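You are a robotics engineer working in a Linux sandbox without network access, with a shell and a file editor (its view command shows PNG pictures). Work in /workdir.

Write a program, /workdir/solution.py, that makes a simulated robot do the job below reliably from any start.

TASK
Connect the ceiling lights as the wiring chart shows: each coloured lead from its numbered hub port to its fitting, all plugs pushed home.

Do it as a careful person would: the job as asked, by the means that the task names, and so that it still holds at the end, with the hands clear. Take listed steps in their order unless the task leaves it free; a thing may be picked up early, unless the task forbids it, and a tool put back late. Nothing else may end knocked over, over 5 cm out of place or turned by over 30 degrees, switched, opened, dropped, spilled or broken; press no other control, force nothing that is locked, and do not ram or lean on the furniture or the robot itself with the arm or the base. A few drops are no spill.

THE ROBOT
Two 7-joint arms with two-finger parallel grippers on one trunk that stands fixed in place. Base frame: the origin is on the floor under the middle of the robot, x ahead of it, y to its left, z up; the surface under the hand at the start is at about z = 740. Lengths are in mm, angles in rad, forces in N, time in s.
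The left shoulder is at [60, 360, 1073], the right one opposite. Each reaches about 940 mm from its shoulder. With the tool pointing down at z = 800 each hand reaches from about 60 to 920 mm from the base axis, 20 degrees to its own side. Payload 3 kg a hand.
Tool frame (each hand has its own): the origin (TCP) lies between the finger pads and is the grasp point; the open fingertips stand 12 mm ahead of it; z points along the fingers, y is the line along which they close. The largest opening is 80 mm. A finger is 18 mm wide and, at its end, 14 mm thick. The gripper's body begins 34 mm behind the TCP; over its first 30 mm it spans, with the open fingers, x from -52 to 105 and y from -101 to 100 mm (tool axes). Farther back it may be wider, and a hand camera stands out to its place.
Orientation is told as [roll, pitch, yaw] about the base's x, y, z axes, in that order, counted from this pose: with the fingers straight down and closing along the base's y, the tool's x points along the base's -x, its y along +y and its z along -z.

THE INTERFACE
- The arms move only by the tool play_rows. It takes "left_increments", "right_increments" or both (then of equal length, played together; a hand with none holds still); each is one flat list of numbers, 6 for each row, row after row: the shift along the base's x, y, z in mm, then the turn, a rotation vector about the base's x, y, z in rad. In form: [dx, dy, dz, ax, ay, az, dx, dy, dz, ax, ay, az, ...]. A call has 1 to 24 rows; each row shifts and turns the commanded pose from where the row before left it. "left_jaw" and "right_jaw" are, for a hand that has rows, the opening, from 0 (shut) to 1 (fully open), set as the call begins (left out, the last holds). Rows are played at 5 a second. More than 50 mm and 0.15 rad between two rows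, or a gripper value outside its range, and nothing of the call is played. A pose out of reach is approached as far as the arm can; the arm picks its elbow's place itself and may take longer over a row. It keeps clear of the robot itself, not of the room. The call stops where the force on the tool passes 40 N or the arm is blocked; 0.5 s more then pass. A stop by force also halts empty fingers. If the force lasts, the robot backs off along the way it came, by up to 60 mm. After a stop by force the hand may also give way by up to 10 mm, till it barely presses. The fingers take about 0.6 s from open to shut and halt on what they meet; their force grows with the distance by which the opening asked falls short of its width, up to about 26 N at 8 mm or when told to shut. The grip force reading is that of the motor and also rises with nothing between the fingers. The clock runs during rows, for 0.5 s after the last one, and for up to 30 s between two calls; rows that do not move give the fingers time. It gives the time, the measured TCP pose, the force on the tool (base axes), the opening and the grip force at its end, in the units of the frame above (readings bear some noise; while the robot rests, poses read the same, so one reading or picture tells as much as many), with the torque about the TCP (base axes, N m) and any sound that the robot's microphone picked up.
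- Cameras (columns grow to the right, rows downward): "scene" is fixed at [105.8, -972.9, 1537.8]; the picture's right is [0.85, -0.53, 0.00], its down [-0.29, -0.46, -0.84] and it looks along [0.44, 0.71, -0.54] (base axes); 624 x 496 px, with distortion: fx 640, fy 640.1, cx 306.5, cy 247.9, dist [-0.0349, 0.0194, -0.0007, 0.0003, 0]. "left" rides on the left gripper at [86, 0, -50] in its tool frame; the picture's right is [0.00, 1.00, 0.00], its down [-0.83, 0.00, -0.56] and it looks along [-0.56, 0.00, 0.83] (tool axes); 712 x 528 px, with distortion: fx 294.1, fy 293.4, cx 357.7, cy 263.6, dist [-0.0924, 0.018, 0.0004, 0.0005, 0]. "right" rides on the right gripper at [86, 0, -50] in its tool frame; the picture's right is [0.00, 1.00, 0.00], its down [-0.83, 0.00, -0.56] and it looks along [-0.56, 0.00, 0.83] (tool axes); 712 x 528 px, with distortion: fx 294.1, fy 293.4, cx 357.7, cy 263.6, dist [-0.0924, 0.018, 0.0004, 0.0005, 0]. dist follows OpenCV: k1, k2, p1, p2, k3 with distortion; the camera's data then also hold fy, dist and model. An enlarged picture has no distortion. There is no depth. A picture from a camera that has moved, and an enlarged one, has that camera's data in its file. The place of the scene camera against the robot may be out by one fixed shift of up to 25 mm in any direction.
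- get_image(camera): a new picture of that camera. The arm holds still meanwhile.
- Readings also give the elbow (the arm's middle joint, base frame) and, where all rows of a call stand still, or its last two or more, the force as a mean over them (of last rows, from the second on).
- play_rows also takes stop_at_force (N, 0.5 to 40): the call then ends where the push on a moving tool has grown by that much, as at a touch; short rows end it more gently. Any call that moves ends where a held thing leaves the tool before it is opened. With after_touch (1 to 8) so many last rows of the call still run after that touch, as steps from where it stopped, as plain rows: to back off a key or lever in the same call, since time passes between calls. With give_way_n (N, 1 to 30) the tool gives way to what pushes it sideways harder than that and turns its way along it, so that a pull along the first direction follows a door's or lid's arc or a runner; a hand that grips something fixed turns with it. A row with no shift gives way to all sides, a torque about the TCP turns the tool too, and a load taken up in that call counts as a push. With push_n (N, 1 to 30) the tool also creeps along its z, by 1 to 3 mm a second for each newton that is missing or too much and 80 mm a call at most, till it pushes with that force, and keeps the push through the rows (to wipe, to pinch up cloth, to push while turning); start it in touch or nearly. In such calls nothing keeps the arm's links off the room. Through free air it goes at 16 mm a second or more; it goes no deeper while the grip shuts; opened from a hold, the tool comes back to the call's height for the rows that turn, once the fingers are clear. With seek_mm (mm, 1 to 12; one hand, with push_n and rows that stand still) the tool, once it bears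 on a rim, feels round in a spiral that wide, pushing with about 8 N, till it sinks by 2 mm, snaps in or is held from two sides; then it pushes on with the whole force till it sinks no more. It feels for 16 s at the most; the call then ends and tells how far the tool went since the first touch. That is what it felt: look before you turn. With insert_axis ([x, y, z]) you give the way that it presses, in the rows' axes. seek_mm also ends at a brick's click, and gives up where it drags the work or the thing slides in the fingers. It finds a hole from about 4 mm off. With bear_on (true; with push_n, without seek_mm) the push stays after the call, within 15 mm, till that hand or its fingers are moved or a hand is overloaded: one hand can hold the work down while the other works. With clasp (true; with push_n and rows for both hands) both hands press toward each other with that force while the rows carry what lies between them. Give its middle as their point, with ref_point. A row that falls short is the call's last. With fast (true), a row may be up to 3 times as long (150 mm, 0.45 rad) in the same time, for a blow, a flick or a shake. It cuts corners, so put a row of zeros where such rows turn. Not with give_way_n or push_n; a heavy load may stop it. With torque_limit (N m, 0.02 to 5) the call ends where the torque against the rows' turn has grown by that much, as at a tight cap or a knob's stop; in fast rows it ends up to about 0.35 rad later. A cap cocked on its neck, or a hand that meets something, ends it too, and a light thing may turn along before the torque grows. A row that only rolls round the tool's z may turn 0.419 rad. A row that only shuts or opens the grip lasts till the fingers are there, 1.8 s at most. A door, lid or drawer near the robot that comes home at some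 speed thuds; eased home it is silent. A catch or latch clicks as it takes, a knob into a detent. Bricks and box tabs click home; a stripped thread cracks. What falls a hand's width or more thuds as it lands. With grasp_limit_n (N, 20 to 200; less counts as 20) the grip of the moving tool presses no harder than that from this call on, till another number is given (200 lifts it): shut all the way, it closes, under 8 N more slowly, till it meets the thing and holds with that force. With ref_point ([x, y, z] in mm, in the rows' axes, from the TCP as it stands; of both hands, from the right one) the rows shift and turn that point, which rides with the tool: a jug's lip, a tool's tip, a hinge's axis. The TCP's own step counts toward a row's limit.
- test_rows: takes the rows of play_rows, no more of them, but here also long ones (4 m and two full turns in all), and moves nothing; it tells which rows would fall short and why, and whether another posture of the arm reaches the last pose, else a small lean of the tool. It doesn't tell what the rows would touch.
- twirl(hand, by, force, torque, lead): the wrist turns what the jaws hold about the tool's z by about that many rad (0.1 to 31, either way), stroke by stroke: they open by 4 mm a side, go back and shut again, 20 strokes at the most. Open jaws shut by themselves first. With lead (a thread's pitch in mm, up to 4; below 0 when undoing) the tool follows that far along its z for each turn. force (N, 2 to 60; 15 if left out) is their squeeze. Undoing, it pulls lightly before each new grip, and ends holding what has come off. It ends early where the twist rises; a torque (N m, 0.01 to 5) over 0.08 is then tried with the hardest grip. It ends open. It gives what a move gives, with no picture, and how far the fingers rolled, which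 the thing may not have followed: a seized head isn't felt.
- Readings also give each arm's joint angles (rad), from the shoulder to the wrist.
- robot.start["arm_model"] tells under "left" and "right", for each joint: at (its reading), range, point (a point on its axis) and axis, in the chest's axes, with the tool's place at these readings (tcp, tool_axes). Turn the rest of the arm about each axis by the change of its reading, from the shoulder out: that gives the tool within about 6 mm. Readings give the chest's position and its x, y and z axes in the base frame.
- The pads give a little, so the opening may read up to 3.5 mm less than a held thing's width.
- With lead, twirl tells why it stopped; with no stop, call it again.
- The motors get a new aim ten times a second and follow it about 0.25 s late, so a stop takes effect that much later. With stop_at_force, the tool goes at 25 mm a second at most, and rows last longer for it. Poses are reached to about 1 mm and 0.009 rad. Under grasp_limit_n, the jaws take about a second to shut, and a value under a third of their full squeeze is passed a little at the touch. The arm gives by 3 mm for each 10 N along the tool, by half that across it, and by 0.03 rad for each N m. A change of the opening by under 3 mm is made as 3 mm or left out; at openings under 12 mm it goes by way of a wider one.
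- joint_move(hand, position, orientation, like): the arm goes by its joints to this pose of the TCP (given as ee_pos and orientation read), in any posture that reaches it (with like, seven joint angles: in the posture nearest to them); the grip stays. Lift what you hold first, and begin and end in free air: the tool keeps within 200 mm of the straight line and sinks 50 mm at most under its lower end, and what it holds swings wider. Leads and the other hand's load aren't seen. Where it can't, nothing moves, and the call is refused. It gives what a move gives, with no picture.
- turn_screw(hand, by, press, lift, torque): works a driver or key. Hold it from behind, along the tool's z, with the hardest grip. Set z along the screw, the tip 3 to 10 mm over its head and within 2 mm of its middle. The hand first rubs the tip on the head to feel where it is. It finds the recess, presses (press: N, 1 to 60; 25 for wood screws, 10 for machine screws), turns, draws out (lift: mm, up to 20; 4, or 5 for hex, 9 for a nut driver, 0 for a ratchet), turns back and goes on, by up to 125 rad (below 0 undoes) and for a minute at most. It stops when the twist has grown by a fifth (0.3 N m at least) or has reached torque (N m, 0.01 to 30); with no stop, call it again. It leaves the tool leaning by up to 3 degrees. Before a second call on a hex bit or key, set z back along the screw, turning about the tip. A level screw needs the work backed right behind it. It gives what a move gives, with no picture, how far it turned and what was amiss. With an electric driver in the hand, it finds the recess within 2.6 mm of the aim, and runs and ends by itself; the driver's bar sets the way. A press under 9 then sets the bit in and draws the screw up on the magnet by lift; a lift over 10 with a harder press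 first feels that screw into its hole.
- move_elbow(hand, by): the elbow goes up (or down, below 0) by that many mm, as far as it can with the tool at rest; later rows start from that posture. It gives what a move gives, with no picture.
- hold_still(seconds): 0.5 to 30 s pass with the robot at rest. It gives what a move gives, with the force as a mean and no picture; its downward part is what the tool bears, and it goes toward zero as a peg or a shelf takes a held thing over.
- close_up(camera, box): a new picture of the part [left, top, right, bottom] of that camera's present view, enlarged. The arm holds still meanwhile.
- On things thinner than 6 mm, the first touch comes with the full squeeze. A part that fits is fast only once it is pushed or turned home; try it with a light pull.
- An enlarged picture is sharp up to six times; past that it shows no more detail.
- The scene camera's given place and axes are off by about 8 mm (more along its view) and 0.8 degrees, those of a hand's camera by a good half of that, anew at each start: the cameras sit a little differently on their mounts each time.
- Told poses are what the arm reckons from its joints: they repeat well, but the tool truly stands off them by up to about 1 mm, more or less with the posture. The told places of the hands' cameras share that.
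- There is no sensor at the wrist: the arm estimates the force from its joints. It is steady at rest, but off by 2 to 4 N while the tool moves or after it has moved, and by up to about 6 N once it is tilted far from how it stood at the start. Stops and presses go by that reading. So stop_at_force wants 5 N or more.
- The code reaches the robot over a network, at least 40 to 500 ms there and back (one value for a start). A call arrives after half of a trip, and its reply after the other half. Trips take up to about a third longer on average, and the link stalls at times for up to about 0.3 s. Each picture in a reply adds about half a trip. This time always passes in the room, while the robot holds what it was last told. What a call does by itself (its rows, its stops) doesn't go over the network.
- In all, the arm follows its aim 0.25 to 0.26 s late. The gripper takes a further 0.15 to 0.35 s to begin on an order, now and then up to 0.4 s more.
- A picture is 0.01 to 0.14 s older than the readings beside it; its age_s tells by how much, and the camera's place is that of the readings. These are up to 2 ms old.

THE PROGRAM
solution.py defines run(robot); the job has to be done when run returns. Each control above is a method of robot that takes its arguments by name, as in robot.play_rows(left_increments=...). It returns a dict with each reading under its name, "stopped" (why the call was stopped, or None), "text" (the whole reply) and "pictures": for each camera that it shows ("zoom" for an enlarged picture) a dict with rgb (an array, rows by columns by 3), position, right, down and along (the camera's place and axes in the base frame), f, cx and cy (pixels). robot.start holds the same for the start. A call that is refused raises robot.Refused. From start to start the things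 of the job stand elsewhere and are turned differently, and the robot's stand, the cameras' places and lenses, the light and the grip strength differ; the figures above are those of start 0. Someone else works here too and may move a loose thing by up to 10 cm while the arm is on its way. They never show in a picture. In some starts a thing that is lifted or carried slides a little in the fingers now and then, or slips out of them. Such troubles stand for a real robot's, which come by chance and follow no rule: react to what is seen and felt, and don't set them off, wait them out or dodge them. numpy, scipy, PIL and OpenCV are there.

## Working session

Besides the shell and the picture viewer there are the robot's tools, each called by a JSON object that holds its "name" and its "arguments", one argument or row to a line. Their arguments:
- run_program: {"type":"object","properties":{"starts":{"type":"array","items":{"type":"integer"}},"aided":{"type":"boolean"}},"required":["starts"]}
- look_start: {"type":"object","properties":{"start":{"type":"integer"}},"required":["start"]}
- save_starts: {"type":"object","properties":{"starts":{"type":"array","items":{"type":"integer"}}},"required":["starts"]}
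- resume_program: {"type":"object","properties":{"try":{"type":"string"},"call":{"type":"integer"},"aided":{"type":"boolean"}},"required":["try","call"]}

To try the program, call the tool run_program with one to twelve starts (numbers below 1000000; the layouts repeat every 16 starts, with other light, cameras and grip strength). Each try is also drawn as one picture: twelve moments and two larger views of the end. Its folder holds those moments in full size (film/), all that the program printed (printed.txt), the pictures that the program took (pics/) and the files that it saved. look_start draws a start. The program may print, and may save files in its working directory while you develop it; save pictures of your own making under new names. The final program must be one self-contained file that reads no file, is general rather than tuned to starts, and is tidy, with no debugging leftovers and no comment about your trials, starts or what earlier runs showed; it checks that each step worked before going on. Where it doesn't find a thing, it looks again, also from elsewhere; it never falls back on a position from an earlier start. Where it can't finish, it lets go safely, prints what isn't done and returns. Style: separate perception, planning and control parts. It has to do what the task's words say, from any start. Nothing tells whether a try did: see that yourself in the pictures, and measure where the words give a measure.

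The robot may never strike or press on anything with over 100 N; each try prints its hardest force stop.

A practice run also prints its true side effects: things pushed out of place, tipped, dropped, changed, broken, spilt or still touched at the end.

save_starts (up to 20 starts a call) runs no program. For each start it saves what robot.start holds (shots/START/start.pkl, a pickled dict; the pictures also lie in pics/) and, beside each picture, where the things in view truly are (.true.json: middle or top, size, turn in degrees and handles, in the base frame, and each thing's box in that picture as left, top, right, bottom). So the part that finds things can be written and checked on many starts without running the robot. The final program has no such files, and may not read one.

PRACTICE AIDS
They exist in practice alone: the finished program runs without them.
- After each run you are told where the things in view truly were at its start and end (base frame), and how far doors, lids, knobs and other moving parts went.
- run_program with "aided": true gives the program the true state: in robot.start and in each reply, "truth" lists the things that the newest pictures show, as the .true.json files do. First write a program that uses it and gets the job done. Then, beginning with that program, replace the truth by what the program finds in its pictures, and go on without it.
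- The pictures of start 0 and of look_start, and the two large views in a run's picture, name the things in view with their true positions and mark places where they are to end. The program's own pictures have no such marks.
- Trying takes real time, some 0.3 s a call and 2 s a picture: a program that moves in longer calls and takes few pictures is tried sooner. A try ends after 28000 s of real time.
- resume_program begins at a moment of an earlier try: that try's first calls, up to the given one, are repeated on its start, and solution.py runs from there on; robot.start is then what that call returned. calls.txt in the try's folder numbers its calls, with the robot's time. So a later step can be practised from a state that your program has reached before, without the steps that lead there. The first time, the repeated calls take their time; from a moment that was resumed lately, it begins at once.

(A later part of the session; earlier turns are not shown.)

View /workdir/v/scene0.png

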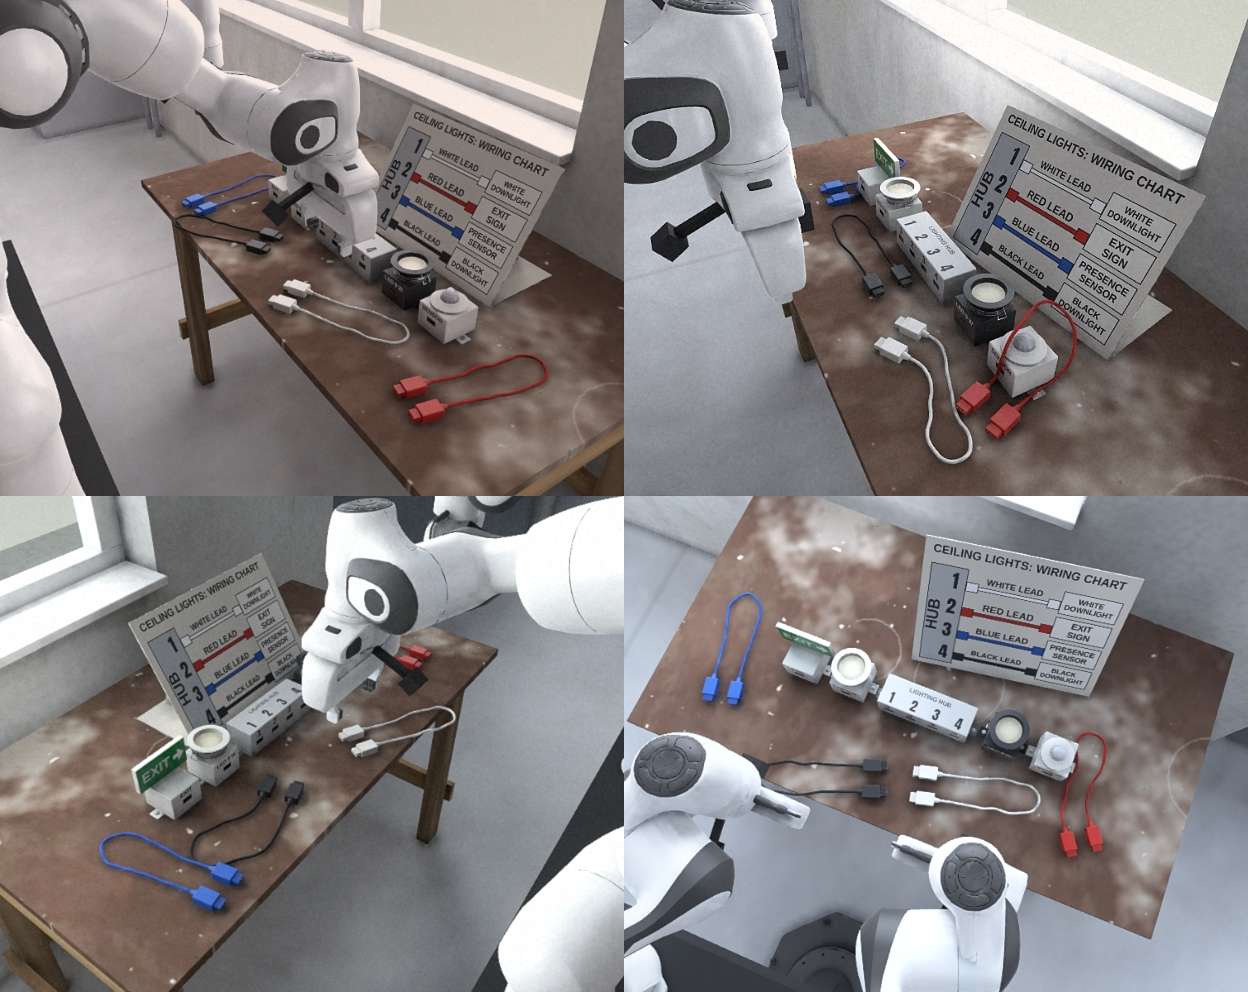

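View /workdir/v/scene1.png

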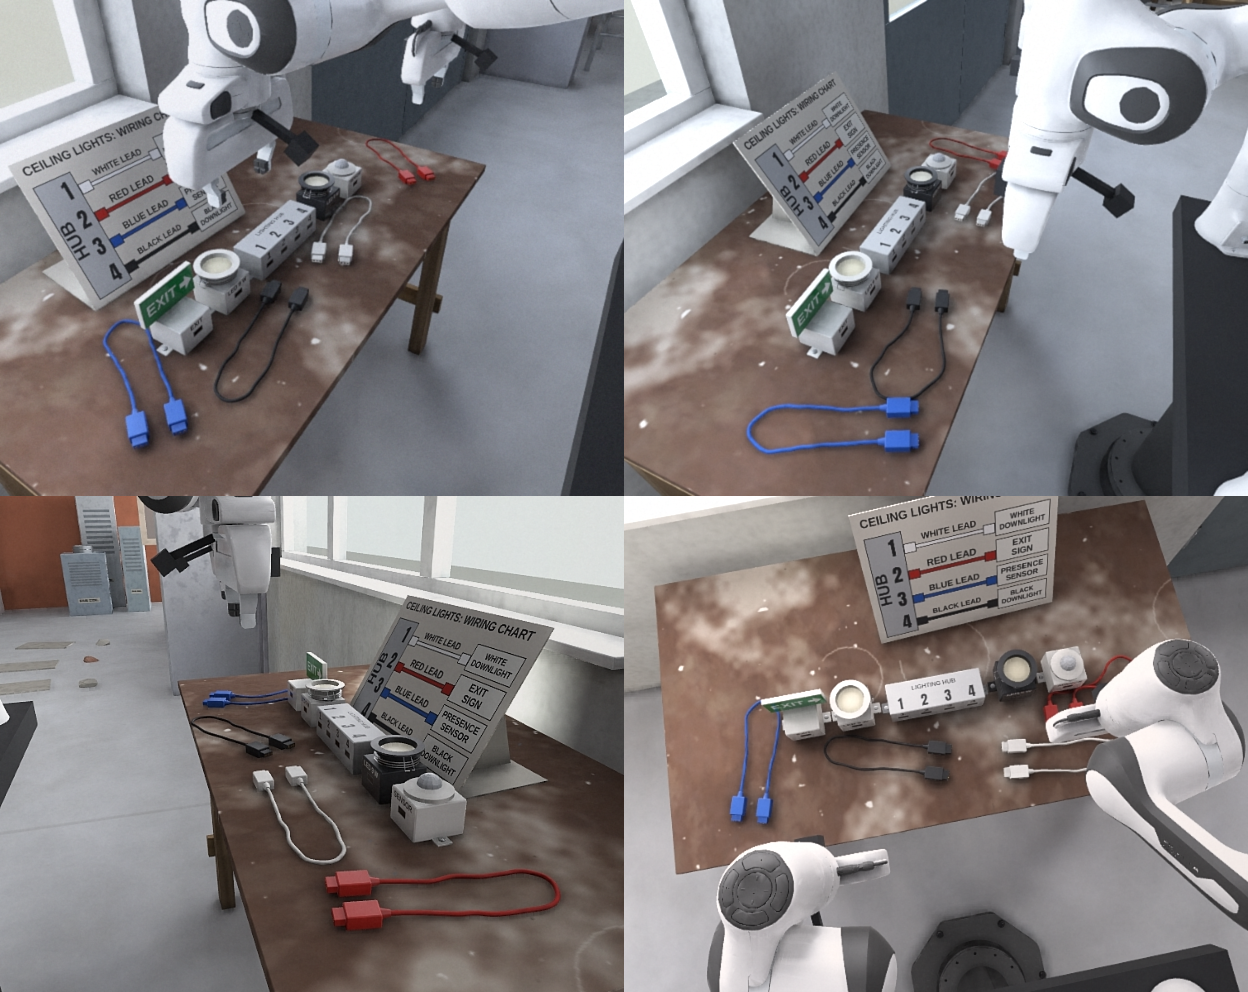

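View /workdir/v/right0.png

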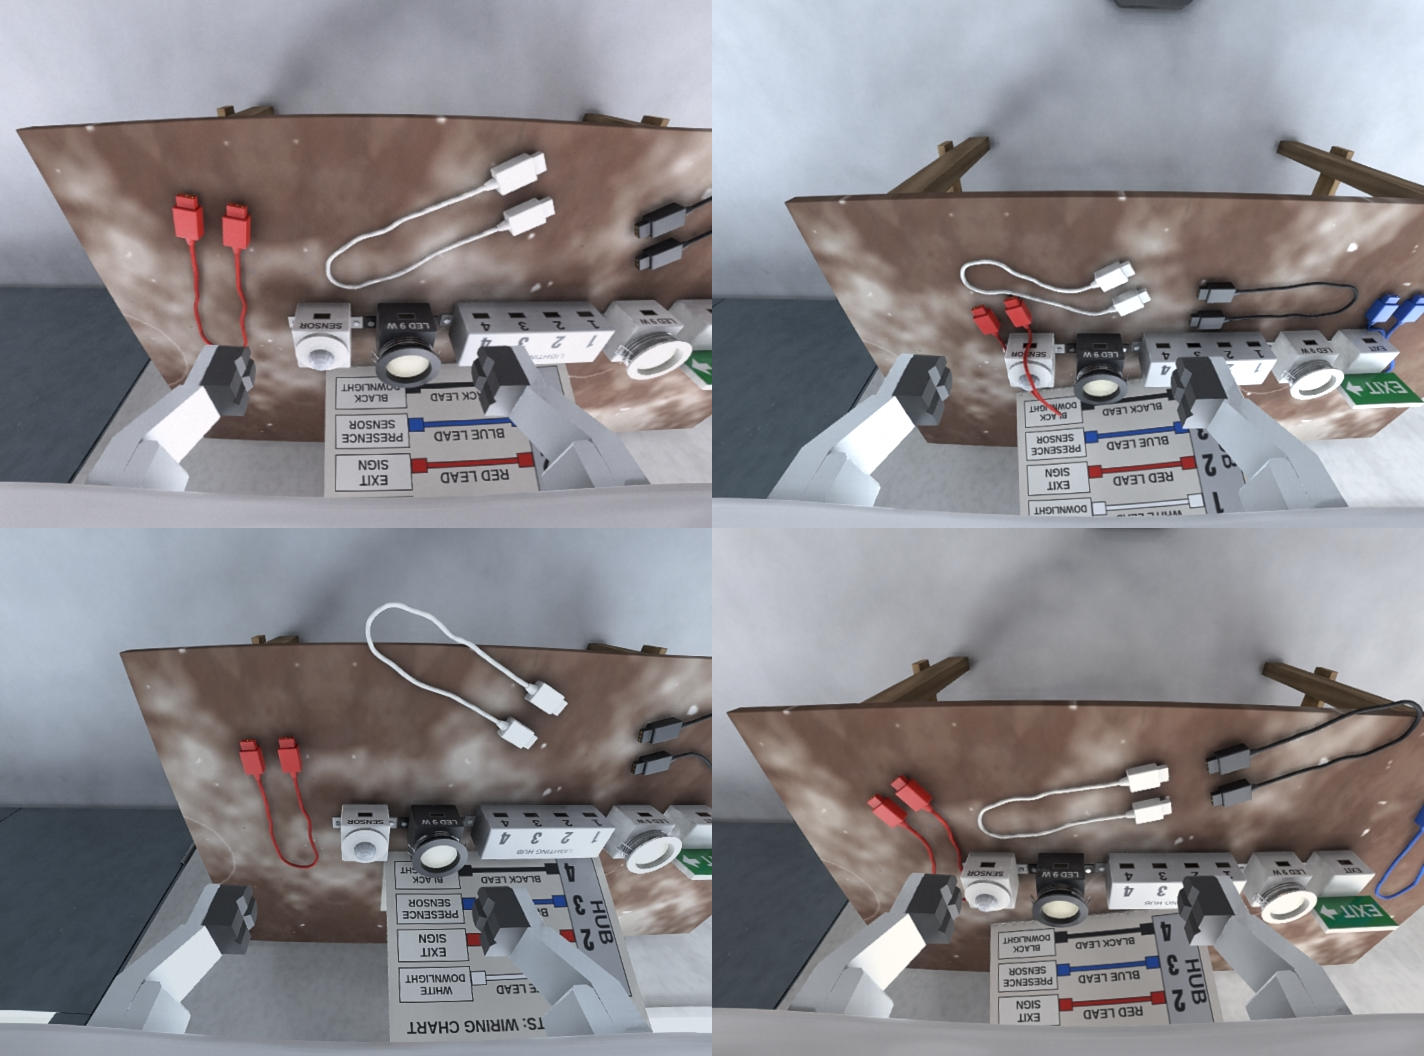

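View /workdir/v/left0.png

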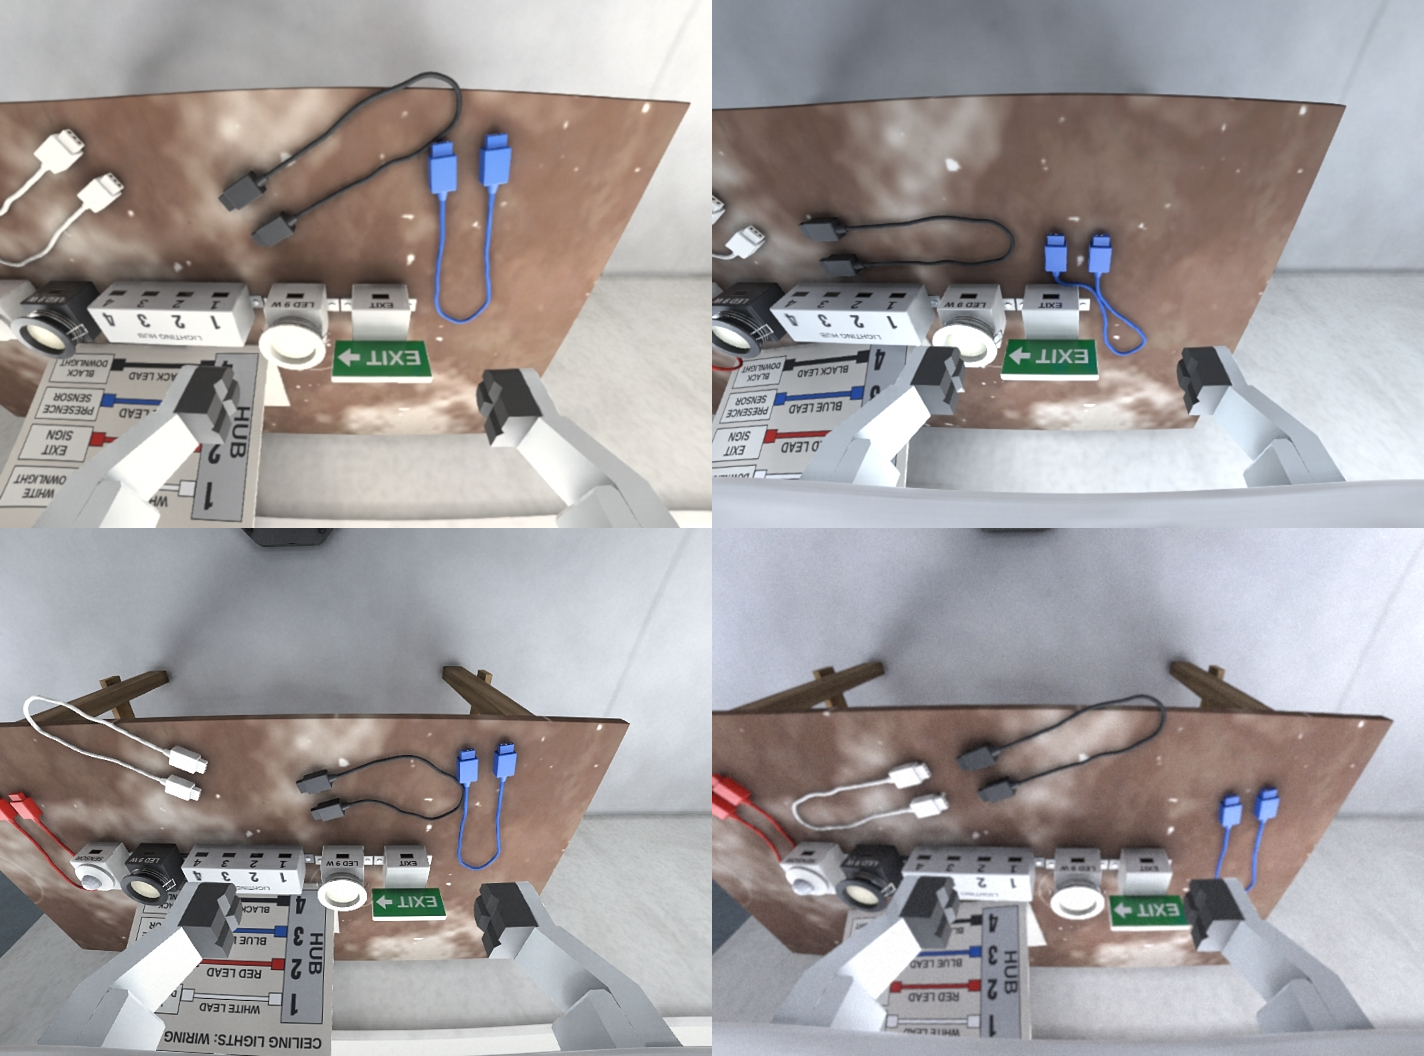

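View /workdir/v/scene2.png

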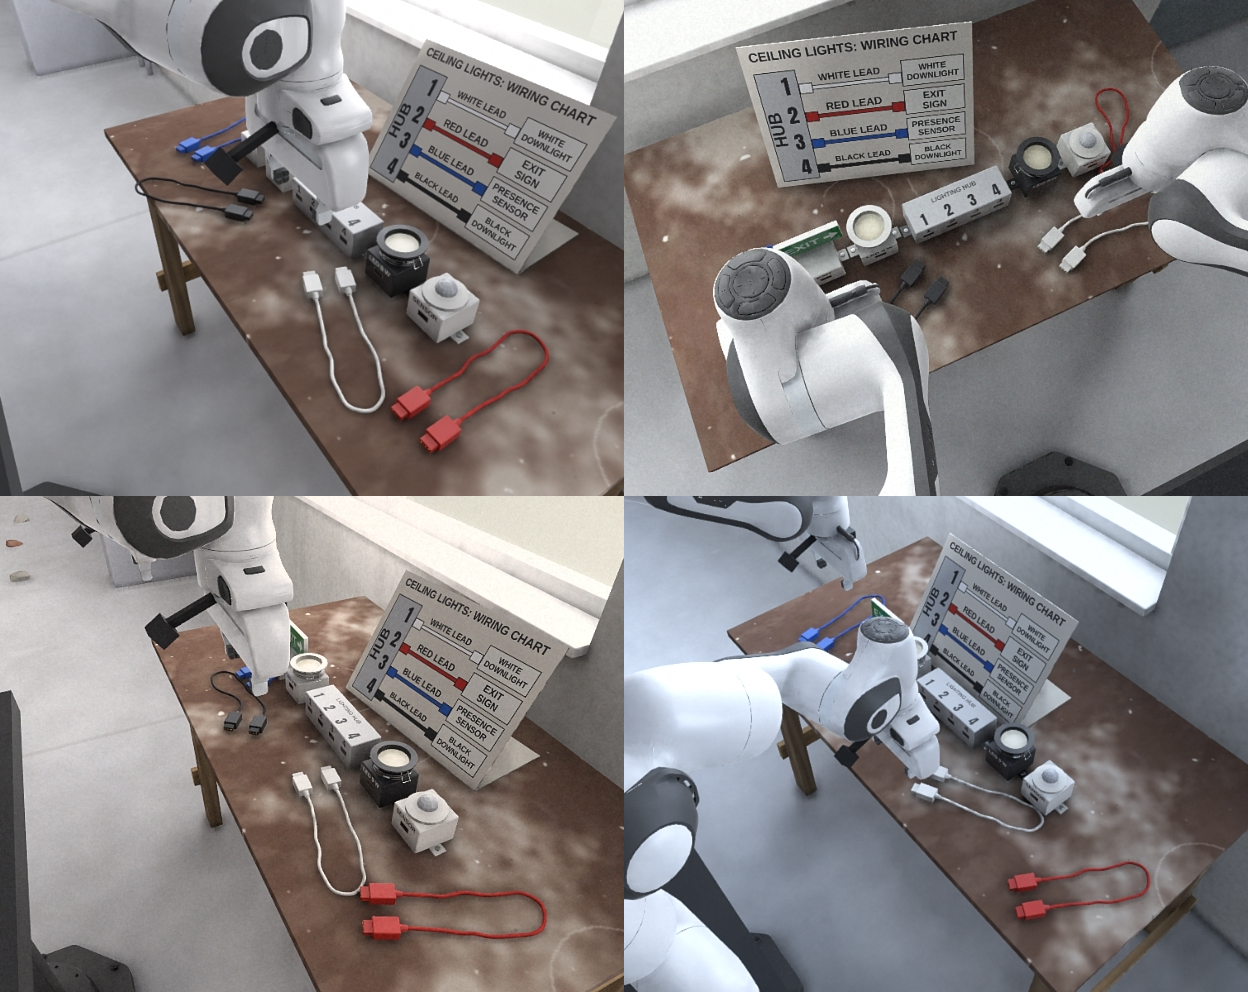

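View /workdir/v/scene3.png

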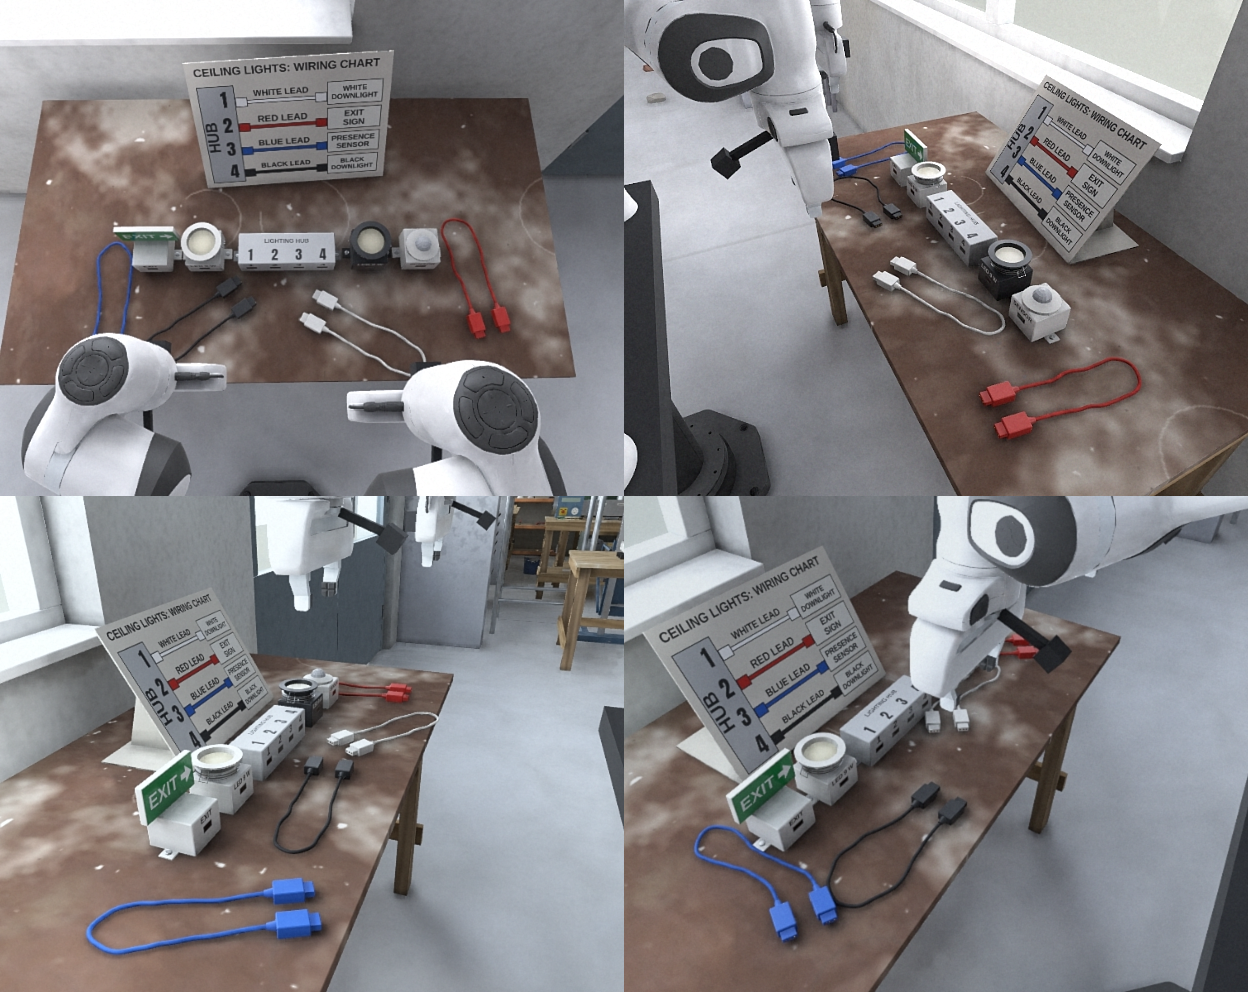

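```bash
cd /workdir && python3 -c "
import json,pickle
for i in range(16):
    t=json.load(open(f'shots/{i}/pics/000_scene.true.json'))['things']
    d=pickle.load(open(f'shots/{i}/start.pkl','rb'))
    print(i,d['left_ee_pos'],d['left_orientation'],d['right_ee_pos'],d['right_orientation'],d['chest position'], d['pictures']['left']['f'],d['pictures']['right']['f'])
    print('   ',' | '.join(f\"{x['name'][:3]} {[int(c) for c in x['centre']]} {x['yaw']:.0f} {x['tilt']}\" for x in t if 'plug' in x['name']))
    print('   ',set(x['name'] for x in t)-{c+' '+k for c in ['red','white','blue','black'] for k in ['plug','lead']})
"
```

```text
0 [601.9, 268.1, 1027.7] [0.0, 0.0, 0.0] [575.5, -246.4, 1003.2] [-0.001, 0.0, 0.002] [0.1, -0.0, 1073.0] 294.1 294.1
    whi [631, -46, 749] 29 90 | whi [580, -74, 749] 29 90 | red [647, -392, 749] 77 90 | red [634, -449, 749] 77 90 | blu [597, 415, 749] 100 90 | blu [607, 358, 750] 100 91 | bla [637, 130, 749] -149 90 | bla [687, 159, 749] -149 90
    set()
1 [596.0, 323.4, 1021.1] [0.0, 0.0, -0.001] [481.8, -231.1, 1037.7] [0.0, 0.0, 0.002] [-0.0, -0.0, 1073.0] 294.1 294.1
    whi [694, -136, 749] 31 90 | whi [645, -166, 749] 32 90 | red [716, -315, 749] 109 90 | red [735, -369, 749] 109 90 | blu [716, 363, 749] 89 90 | blu [715, 305, 749] 89 90 | bla [678, -10, 749] -179 90 | bla [736, -9, 749] -179 90
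    set()
2 [468.0, 209.1, 1092.8] [-0.002, 0.0, 0.002] [570.8, -302.8, 1082.7] [0.0, 0.002, 0.0] [-0.1, 0.0, 1073.0] 294.1 294.1
    whi [644, -78, 749] -27 90 | whi [592, -52, 749] -27 90 | red [678, -410, 749] 93 90 | red [682, -467, 749] 93 90 | blu [590, 434, 749] 100 90 | blu [600, 377, 749] 101 90 | bla [633, 140, 749] -162 90 | bla [688, 158, 749] -162 90
    set()
3 [492.1, 168.1, 1056.1] [0.0, 0.0, 0.0] [507.3, -168.1, 1028.8] [0.0, 0.0, 0.0] [-0.0, -0.1, 1073.0] 294.1 294.1
    whi [679, -49, 749] 15 90 | whi [623, -64, 749] 15 90 | red [651, -394, 749] 124 90 | red [683, -442, 749] 124 90 | blu [668, 476, 749] 103 90 | blu [682, 420, 749] 103 90 | bla [597, 37, 749] -159 90 | bla [651, 59, 749] -159 90
    set()
4 [657.0, 233.5, 1101.0] [0.0, 0.0, 0.0] [579.8, -226.9, 1090.0] [0.0, -0.002, 0.001] [0.1, 0.2, 1073.0] 294.1 294.1
    whi [721, -75, 749] 24 90 | whi [668, -99, 749] 24 90 | red [684, -474, 749] 52 90 | red [649, -520, 749] 52 90 | blu [731, 436, 749] 54 90 | blu [697, 389, 749] 54 90 | bla [681, 64, 749] -168 90 | bla [738, 76, 749] -168 90
    set()
5 [480.2, 251.3, 1084.6] [0.002, 0.0, 0.0] [593.8, -296.7, 1027.2] [0.0, 0.0, 0.0] [0.1, 0.2, 1072.9] 294.1 294.1
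    whi [698, -162, 749] 0 90 | whi [640, -163, 749] 0 90 | red [672, -429, 749] 80 90 | red [661, -486, 749] 80 90 | blu [591, 439, 749] 113 90 | blu [614, 385, 749] 113 90 | bla [639, 134, 749] -164 90 | bla [694, 151, 749] -164 90
    set()
6 [629.0, 178.7, 1014.7] [0.0, 0.0, 0.0] [578.7, -229.9, 1043.3] [0.0, 0.0, 0.0] [0.1, 0.0, 1072.8] 294.1 294.1
    whi [675, -139, 749] 1 90 | whi [617, -139, 749] 1 90 | red [653, -453, 749] 79 90 | red [641, -510, 749] 79 90 | blu [621, 364, 749] 67 90 | blu [598, 311, 749] 67 90 | bla [639, -15, 749] -153 90 | bla [691, 11, 749] -153 90
    set()
7 [478.1, 229.9, 1067.1] [0.0, 0.0, 0.0] [623.1, -243.6, 1024.9] [0.0, 0.0, 0.0] [0.2, 0.0, 1072.8] 294.1 294.1
    whi [667, -151, 749] -8 90 | whi [610, -143, 749] -8 90 | red [716, -250, 749] 85 90 | red [711, -308, 749] 85 90 | blu [644, 471, 749] 75 90 | blu [629, 415, 749] 75 90 | bla [639, 29, 749] 162 90 | bla [694, 11, 749] 162 90
    set()
8 [562.1, 227.3, 1098.3] [0.0, 0.0, 0.0] [587.1, -236.0, 1042.0] [0.0, 0.0, 0.0] [0.0, 0.2, 1073.0] 294.1 294.1
    whi [730, -146, 749] -21 90 | whi [676, -125, 749] -21 90 | red [664, -401, 749] 93 90 | red [667, -459, 749] 93 90 | blu [673, 418, 749] 106 90 | blu [688, 362, 749] 106 90 | bla [660, 119, 749] -142 90 | bla [706, 155, 749] -142 90
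    set()
9 [609.6, 319.2, 1050.7] [0.0, -0.002, 0.002] [624.6, -197.2, 1013.9] [0.0, 0.0, 0.0] [-0.0, 0.1, 1072.9] 294.1 294.1
    whi [668, -144, 749] 21 90 | whi [614, -165, 749] 21 90 | red [726, -308, 749] 77 90 | red [716, -365, 749] 79 90 | blu [674, 417, 749] 55 90 | blu [640, 370, 749] 55 90 | bla [669, 107, 749] -151 90 | bla [720, 135, 749] -151 90
    set()
10 [502.0, 273.3, 1069.1] [0.0, 0.0, 0.0] [544.9, -214.6, 1097.8] [0.0, 0.0, 0.0] [-0.0, 0.0, 1072.9] 294.1 294.1
    whi [727, -114, 749] -7 90 | whi [670, -107, 749] -7 90 | red [675, -380, 749] 64 90 | red [650, -432, 749] 64 90 | blu [711, 316, 749] 97 90 | blu [718, 258, 749] 97 90 | bla [611, 134, 749] 141 90 | bla [656, 97, 749] 141 90
    set()
11 [658.2, 165.5, 1100.3] [0.0, 0.0, 0.0] [512.0, -227.3, 1013.9] [0.0, 0.0, 0.0] [0.0, -0.1, 1072.8] 294.1 294.1
    whi [664, -152, 749] 27 90 | whi [613, -179, 749] 27 90 | red [626, -468, 749] 61 90 | red [597, -518, 749] 61 90 | blu [684, 401, 749] 100 90 | blu [694, 344, 749] 100 90 | bla [685, 107, 749] 169 90 | bla [742, 96, 749] 169 90
    {'wiring chart'}
12 [528.0, 133.6, 1018.7] [0.0, 0.002, 0.0] [488.1, -236.5, 1108.3] [0.0, 0.0, 0.0] [-0.1, 0.2, 1072.8] 294.1 294.1
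    whi [707, -133, 749] -29 90 | whi [656, -104, 749] -29 90 | red [643, -465, 749] 102 90 | red [655, -522, 749] 102 90 | blu [596, 373, 749] 83 90 | blu [590, 315, 749] 83 90 | bla [691, 45, 749] -145 90 | bla [738, 78, 749] -145 90
    set()
13 [613.3, 167.7, 1052.3] [0.0, 0.0, 0.0] [456.8, -253.6, 1046.5] [0.0, 0.0, -0.001] [-0.1, -0.1, 1073.0] 294.1 294.1
    whi [647, -145, 749] 29 90 | whi [596, -173, 749] 29 90 | red [656, -504, 749] 82 90 | red [648, -561, 749] 82 90 | blu [649, 347, 749] 104 90 | blu [663, 290, 749] 104 90 | bla [648, 36, 749] -170 90 | bla [705, 46, 749] -170 90
    set()
14 [634.1, 206.6, 1098.2] [0.0, 0.0, 0.0] [560.9, -236.9, 1094.9] [0.002, -0.002, -0.001] [0.0, 0.0, 1073.0] 294.1 294.1
    whi [696, -97, 749] -31 90 | whi [646, -66, 749] -31 90 | red [635, -371, 749] 94 90 | red [639, -428, 749] 94 90 | blu [585, 412, 749] 118 90 | blu [613, 360, 749] 118 90 | bla [648, 21, 749] -174 90 | bla [706, 26, 749] -174 90
    set()
15 [549.0, 179.5, 1071.8] [0.0, 0.0, -0.002] [533.7, -248.6, 1074.3] [0.0, 0.0, 0.0] [0.1, 0.0, 1073.0] 294.1 294.1
    whi [744, -60, 749] 37 90 | whi [698, -96, 749] 38 90 | red [691, -407, 749] 128 90 | red [727, -453, 749] 128 90 | blu [684, 428, 749] 60 90 | blu [655, 378, 749] 60 90 | bla [592, 117, 749] 175 90 | bla [650, 112, 749] 175 90
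    set()
```

```bash
cd /workdir && mkdir -p dev && cat > dev/base.py <<'EOF'
import numpy as np, cv2, pickle
from scipy.spatial.transform import Rotation as Rot
R0=np.diag([-1.,1.,-1.])
def R_of(rpy): return Rot.from_euler('xyz',rpy).as_matrix()@R0
def rpy_of(R): return Rot.from_matrix(R@R0.T).as_euler('xyz')
def Rtool(yaw,tilt=0.0):
    # tilt>0: fingers point toward the tool's -x side (forward at yaw 0)
    return Rot.from_euler('z',yaw).as_matrix()@Rot.from_euler('y',-tilt).as_matrix()@R0
class Rig:
    def __init__(s,robot):
        s.r=robot; s.last=robot.start; s.n=0
        s.cmd={h:s.pose(h) for h in('left','right')}
    def pose(s,h): return np.array(s.last[h+'_ee_pos'],float),R_of(s.last[h+'_orientation'])
    def move(s,h,p,R=None,step=45.,jaw=None,**kw):
        p0,Ra=s.pose(h)
        if R is None: R=Ra
        d=np.array(p,float)-p0; w=Rot.from_matrix(R@Ra.T).as_rotvec()
        n=int(max(1,np.ceil(np.linalg.norm(d)/step),np.ceil(np.linalg.norm(w)/0.14)))
        row=list(d/n)+list(w/n)
        while n>0:
            k=min(n,24); n-=k
            a={h+'_increments':[float(v) for v in row*k]}
            if jaw is not None: a[h+'_jaw']=jaw
            s.last=s.r.play_rows(**a,**kw)
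            if s.last['stopped']: print('stopped',s.last['stopped']); break
        return s.last
EOF
cat dev/base.py > solution.py && cat >> solution.py <<'EOF'
def run(robot):
    g=Rig(robot)
    out={}
    def snap(name,cam,box=None):
        r=robot.get_image(camera=cam) if box is None else robot.close_up(camera=cam,box=box)
        p=list(r['pictures'].values())[0]
        print(name,list(r['pictures'].keys()),{k:(v if k!='rgb' else v.shape) for k,v in p.items()}, r.get('time'))
        out[name]=p
    r=g.move('right',[640,-150,900],Rtool(0,0.3)); print(r['text']); print(r.keys())
    snap('a','right')
    snap('a1','right',[356-100,264-75,356+100,264+75])
    g.move('right',[680,-150,830],Rtool(0,0.3))
    snap('b','right')
    snap('b1','right',[356-100,264-75,356+100,264+75])
    g.move('right',[680,-30,830],Rtool(0,0.3))
    snap('c','right')
    snap('c1','right',[356-100,264-75,356+100,264+75])
    g.move('right',[600,-100,900],Rtool(0,0))
    g.move('right',[600,-420,900],Rtool(0,0))
    g.move('right',[600,-420,800],Rtool(0,0.2))
    snap('d','right')
    snap('d1','right',[356-120,264-90,356+120,264+90])
    r=g.move('left',[680,200,830],Rtool(0,0.3)); print(r['text'])
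    snap('e','left')
    snap('e1','left',[356-120,264-90,356+120,264+90])
    snap('f','scene')
    print(robot.test_rows(left_increments=[100,-200,-50,0,0,0,50,0,0,0,0,0,50,0,0,0,0,0]))
    pickle.dump(out,open('ex1.pkl','wb'))
EOF
```

```text
(no output)
```

{"name": "run_program", "arguments": {
  "starts": [0],
  "aided": true
}}

```text
start 0: the program ran to its end; ended at 12 s after 19 calls; force stops 0; side effects: none; picture: runs/002_start0/film.png
truly, at the start (base frame, mm): white lead middle [679.0, -192.0, 744.0]; white plug middle [631.0, -46.0, 749.0], turned 29.0 degrees; white plug middle [580.0, -74.0, 749.0], turned 29.0 degrees; red lead middle [788.0, -453.0, 744.0]; red plug middle [647.0, -392.0, 749.0], turned 77.0 degrees; red plug middle [634.0, -449.0, 749.0], turned 77.0 degrees; blue lead middle [750.0, 412.0, 744.0]; blue plug middle [597.0, 415.0, 749.0], turned 100.0 degrees; blue plug middle [607.0, 358.0, 750.0], turned 100.0 degrees; black lead middle [586.0, 275.0, 744.0]; black plug middle [637.0, 130.0, 749.0], turned -149.0 degrees; black plug middle [687.0, 159.0, 749.0], turned -149.0 degrees
truly, at the end (base frame, mm): white lead middle [679.0, -192.0, 744.0]; white plug middle [580.0, -74.0, 749.0], turned 29.0 degrees; red lead middle [788.0, -453.0, 744.0]; red plug middle [647.0, -392.0, 749.0], turned 77.0 degrees; red plug middle [634.0, -449.0, 749.0], turned 77.0 degrees; blue lead middle [750.0, 412.0, 744.0]; blue plug middle [597.0, 415.0, 749.0], turned 100.0 degrees; blue plug middle [607.0, 358.0, 750.0], turned 100.0 degrees; black lead middle [586.0, 275.0, 744.0]; black plug middle [637.0, 130.0, 749.0], turned -149.0 degrees; black plug middle [687.0, 159.0, 749.0], turned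 -149.0 degrees; wiring chart middle [1011.0, -89.0, 873.0], turned -88.0 degrees
t': array([ 0.8488, -0.5287,  0.    ]), 'down': array([-0.2875, -0.4615, -0.8393]), 'along': array([ 0.4438,  0.7124, -0.5437]), 'f': 640.0, 'cx': 306.5, 'cy': 247.9, 'fy': 640.1, 'dist': array([-0.0349,  0.0194, -0.0007,  0.0003,  0.    ]), 'model': 'radial', 'age_s': 0.076, 'rgb': (496, 624, 3)} None
{'stopped': None, 'text': 'left hand would fall short: row 3 (row 3: the arm is stretched; short by 51.0 mm and 0.0 rad; no clear posture reaches the last pose from here)', 'left hand would fall short': 'row 3 (row 3: the arm is stretched; short by 51.0 mm and 0.0 rad; no clear posture reaches the last pose from here)', 'truth': [{'name': 'white lead', 'centre': [679.0, -192.0, 744.0], 'corners': [[649.0, -78.0, 749.0], [598.0, -106.0, 749.0], [701.0, -285.0, 743.0], [743.0, -267.0, 743.0]], 'top_z': 749.0}, {'name': 'white plug', 'centre': [580.0, -74.0, 749.0], 'size': [28.0, 18.0, 53.0], 'yaw': 29.0, 'tilt': 90, 'foot_top_z': [740.0, 758.0]}, {'name': 'red lead', 'centre': [788.0, -453.0, 744.0], 'corners': [[682.0, -400.0, 749.0], [670.0, -457.0, 749.0], [870.0, -494.0, 743.0], [885.0, -448.0, 743.0]], 'top_z': 749.0}, {'name': 'red plug', 'centre': [647.0, -392.0, 749.0], 'size': [28.0, 18.0, 53.0], 'yaw': 77.0, 'tilt': 90, 'foot_top_z': [740.0, 758.0]}, {'name': 'red plug', 'centre': [634.0, -449.0, 749.0], 'size': [28.0, 18.0, 53.0], 'yaw': 77.0, 'tilt': 90, 'foot_top_z': [740.0, 758.0]}, {'name': 'blue lead', 'centre': [750.0, 412.0, 744.0], 'corners': [[835.0, 449.0, 743.0], [633.0, 422.0, 749.0], [643.0, 364.0, 749.0], [840.0, 406.0, 743.0]], 'top_z': 749.0}, {'name': 'blue plug', 'centre': [597.0, 415.0, 749.0], 'size': [28.0, 18.0, 53.0], 'yaw': 100.0, 'tilt': 90, 'foot_top_z': [740.0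, 758.0]}, {'name': 'blue plug', 'centre': [607.0, 358.0, 750.0], 'size': [28.0, 18.0, 53.0], 'yaw': 100.0, 'tilt': 91, 'foot_top_z': [740.0, 759.0]}, {'name': 'black lead', 'centre': [586.0, 275.0, 744.0], 'corners': [[554.0, 369.0, 743.0], [520.0, 347.0, 743.0], [619.0, 161.0, 749.0], [669.0, 191.0, 749.0]], 'top_z': 749.0}, {'name': 'black plug', 'centre': [637.0, 130.0, 749.0], 'size': [28.0, 18.0, 53.0], 'yaw': -149.0, 'tilt': 90, 'foot_top_z': [740.0, 758.0]}, {'name': 'black plug', 'centre': [687.0, 159.0, 749.0], 'size': [28.0, 18.0, 53.0], 'yaw': -149.0, 'tilt': 90, 'foot_top_z': [740.0, 758.0]}, {'name': 'wiring chart', 'centre': [1011.0, -89.0, 873.0], 'size': [420.0, 193.0, 265.0], 'yaw': -88.0, 'tilt': 0, 'foot_top_z': [740.0, 1005.0]}], 'pictures': {}}
```

```bash
cd /workdir && ls -R runs/002_start0; cat runs/002_start0/calls.txt; cut -c1-400 runs/002_start0/printed.txt | head -70
```

```text
runs/002_start0:
calls.txt
ex1.pkl
film
film.png
pics
printed.txt
solution.py

runs/002_start0/film:
00_0s.png
01_0s.png
02_6s.png
03_6s.png
04_6s.png
05_11s.png
06_11s.png
07_11s.png
08_11s.png
09_11s.png
10_12s.png
11_12s.png

runs/002_start0/pics:
000_left.json
000_left.png
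000_right.json
000_right.png
000_scene.json
000_scene.png
002_right.json
002_right.png
003_zoom.json
003_zoom.png
005_right.json
005_right.png
006_zoom.json
006_zoom.png
008_right.json
008_right.png
009_zoom.json
009_zoom.png
014_right.json
014_right.png
015_zoom.json
015_zoom.png
018_left.json
018_left.png
019_zoom.json
019_zoom.png
020_scene.json
020_scene.png
1 1.4 s play_rows
2 1.5 s get_image
3 1.6 s close_up
4 2.8 s play_rows
5 2.9 s get_image
6 3.0 s close_up
7 4.2 s play_rows
8 4.3 s get_image
9 4.4 s close_up
10 5.8 s play_rows
11 7.9 s play_rows
12 9.1 s play_rows
13 9.2 s get_image
14 9.3 s close_up
15 11.1 s play_rows
16 11.2 s get_image
17 11.3 s close_up
18 11.4 s get_image
19 11.6 s test_rows
time: 1.4
left_ee_pos: [601.8, 267.9, 1028.0]
left_orientation: [0.0, 0.0, 0.0]
left_force: [0.0, 0.0, -0.2]
left_wrist_torque: [-0.02, 0.08, -0.04]
left_opening: 80.0
left_gripper_force: 0.2
left_joint angles: [0.087, 0.051, 0.082, 2.122, -0.005, 0.969, 0.171]
left_elbow: [157.0, 344.9, 1383.9]
right_ee_pos: [639.8, -150.0, 900.2]
right_orientation: [0.002, -0.298, -0.004]
right_force: [0.2, -0.7, 2.5]
right_wrist_torque: [0.14, 0.23, 0.09]
right_opening: 80.0
right_gripper_force: 0.1
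right_joint angles: [0.307, 0.354, 0.033, 2.164, -0.318, 0.356, 0.625]
right_elbow: [236.9, -301.0, 1341.0]
right joints allow a turn about the tool's z of: [2.443, -4.712]
chest position: [-0.1, -0.1, 1073.0]
chest axes: [[1.0, 0.0, 0.0001], [0.0, 1.0, 0.0001], [-0.0001, -0.0001, 1.0]]
dict_keys(['stopped', 'text', 'time', 'left_ee_pos', 'left_orientation', 'left_force', 'left_wrist_torque', 'left_opening', 'left_gripper_force', 'left_joint angles', 'left_elbow', 'right_ee_pos', 'right_orientation', 'right_force', 'right_wrist_torque', 'right_opening', 'right_gripper_force', 'right_joint angles', 'right_elbow', "right joints allow a turn about the tool's z of", 'chest position',
a ['right'] {'position': array([ 542.8, -149.8,  923.6]), 'right': array([0.001 , 1.    , 0.0011]), 'down': array([ 0.625 , -0.0015,  0.7807]), 'along': array([ 7.807e-01, -1.000e-04, -6.250e-01]), 'f': 294.1, 'cx': 357.7, 'cy': 263.6, 'fy': 293.4, 'dist': array([-0.0924,  0.018 ,  0.0004,  0.0005,  0.    ]), 'model': 'radial', 'age_s': 0.02, 'rgb': (528, 712, 3)} None
a1 ['zoom'] {'position': array([ 543.1, -150.5,  923.8]), 'right': array([0.001 , 1.    , 0.0022]), 'down': array([ 0.6235, -0.0023,  0.7818]), 'along': array([ 7.818e-01,  6.000e-04, -6.236e-01]), 'f': 1010.7, 'cx': 362.2, 'cy': 261.6, 'age_s': 0.04, 'rgb': (526, 712, 3)} None
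b ['right'] {'position': array([ 582.8, -150.5,  852.4]), 'right': array([-2.2e-03,  1.0e+00, -6.0e-04]), 'down': array([0.6217, 0.0018, 0.7832]), 'along': array([ 0.7832,  0.0014, -0.6217]), 'f': 294.1, 'cx': 357.7, 'cy': 263.6, 'fy': 293.4, 'dist': array([-0.0924,  0.018 ,  0.0004,  0.0005,  0.    ]), 'model': 'radial', 'age_s': 0.018, 'rgb': (528, 712, 3)} None
b1 ['zoom'] {'position': array([ 583. , -150.4,  852.3]), 'right': array([-2.4e-03,  1.0e+00, -5.0e-04]), 'down': array([0.6213, 0.0019, 0.7835]), 'along': array([ 0.7835,  0.0016, -0.6213]), 'f': 1010.7, 'cx': 362.2, 'cy': 261.6, 'age_s': 0.034, 'rgb': (526, 712, 3)} None
c ['right'] {'position': array([582.9, -31.3, 852.9]), 'right': array([-0.0013,  1.    , -0.003 ]), 'down': array([0.6218, 0.0032, 0.7832]), 'along': array([ 0.7832, -0.0008, -0.6218]), 'f': 294.1, 'cx': 357.7, 'cy': 263.6, 'fy': 293.4, 'dist': array([-0.0924,  0.018 ,  0.0004,  0.0005,  0.    ]), 'model': 'radial', 'age_s': 0.039, 'rgb': (528, 712, 3)} None
c1 ['zoom'] {'position': array([582.7, -31.3, 853. ]), 'right': array([-0.002 ,  1.    , -0.0017]), 'down': array([0.6212, 0.0026, 0.7837]), 'along': array([ 7.837e-01,  5.000e-04, -6.212e-01]), 'f': 1010.7, 'cx': 362.2, 'cy': 261.6, 'age_s': 0.035, 'rgb': (526, 712, 3)} None
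d ['right'] {'position': array([ 505.5, -419.5,  833.2]), 'right': array([0.006 , 1.    , 0.0015]), 'down': array([ 0.6987, -0.0052,  0.7153]), 'along': array([ 0.7154, -0.0033, -0.6987]), 'f': 294.1, 'cx': 357.7, 'cy': 263.6, 'fy': 293.4, 'dist': array([-0.0924,  0.018 ,  0.0004,  0.0005,  0.    ]), 'model': 'radial', 'age_s': 0.019, 'rgb': (528, 712, 3)} None
d1 ['zoom'] {'position': array([ 505.4, -419.7,  833.2]), 'right': array([0.0061, 1.    , 0.0014]), 'down': array([ 0.6984, -0.0052,  0.7156]), 'along': array([ 0.7156, -0.0034, -0.6985]), 'f': 836.2, 'cx': 361.3, 'cy': 261.8, 'age_s': 0.039, 'rgb': (526, 712, 3)} None
time: 11.1
left_ee_pos: [679.9, 199.3, 829.6]
left_orientation: [0.003, -0.3, -0.005]
left_force: [0.2, -0.2, -1.3]
left_wrist_torque: [-0.01, 0.08, 0.08]
left_opening: 80.0
left_gripper_force: 0.0
left_joint angles: [0.265, 0.559, -0.026, 2.065, -0.26, 0.234, 0.485]
left_elbow: [290.1, 300.1, 1296.9]
right_ee_pos: [599.4, -419.9, 800.0]
right_orientation: [0.002, -0.199, -0.007]
right_force: [0.3, -0.7, 0.8]
right_wrist_torque: [0.23, 0.14, 0.04]
right_opening: 80.0
right_gripper_force: 0.1
right_joint angles: [-0.145, 0.452, 0.035, 2.356, 0.051, 0.136, -0.159]
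right_elbow: [270.0, -388.0, 1321.1]
left joints allow a turn about the tool's z of: [4.712, -2.443]
chest position: [0.1, -0.0, 1073.0]
chest axes: [[1.0, -0.0001, 0.0], [0.0001, 1.0, 0.0], [0.0, 0.0, 1.0]]
e ['left'] {'position': array([582.9, 199.9, 852.2]), 'right': array([0.0041, 1.    , 0.0025]), 'down': array([ 0.6226, -0.0045,  0.7825]), 'along': array([ 0.7825, -0.0016, -0.6226]), 'f': 294.1, 'cx': 357.7, 'cy': 263.6, 'fy': 293.4, 'dist': array([-0.0924,  0.018 ,  0.0004,  0.0005,  0.    ]), 'model': 'radial', 'age_s': 0.02, 'rgb': (528, 712, 3)} None
e1 ['zoom'] {'position': array([583.1, 200. , 852.1]), 'right': array([0.0042, 1.    , 0.0024]), 'down': array([ 0.6223, -0.0044,  0.7828]), 'along': array([ 0.7828, -0.0017, -0.6223]), 'f': 836.2, 'cx': 361.3, 'cy': 261.8, 'age_s': 0.016, 'rgb': (526, 712, 3)} None
f ['scene'] {'position': array([ 105.8, -972.9, 1537.8]), 'right': array([ 0.8488, -0.5287,  0.    ]), 'down': array([-0.2875, -0.4615, -0.8393]), 'along': array([ 0.4438,  0.7124, -0.5437]), 'f': 640.0, 'cx': 306.5, 'cy': 247.9, 'fy': 640.1, 'dist': array([-0.0349,  0.0194, -0.0007,  0.0003,  0.    ]), 'model': 'radial', 'age_s': 0.076, 'rgb': (496, 624, 3)} None
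{'stopped': None, 'text': 'left hand would fall short: row 3 (row 3: the arm is stretched; short by 51.0 mm and 0.0 rad; no clear posture reaches the last pose from here)', 'left hand would fall short': 'row 3 (row 3: the arm is stretched; short by 51.0 mm and 0.0 rad; no clear posture reaches the last pose from here)', 'truth': [{'name': 'white lead', 'centre': [679.0, -192.0, 744.0], 'corners': 
```

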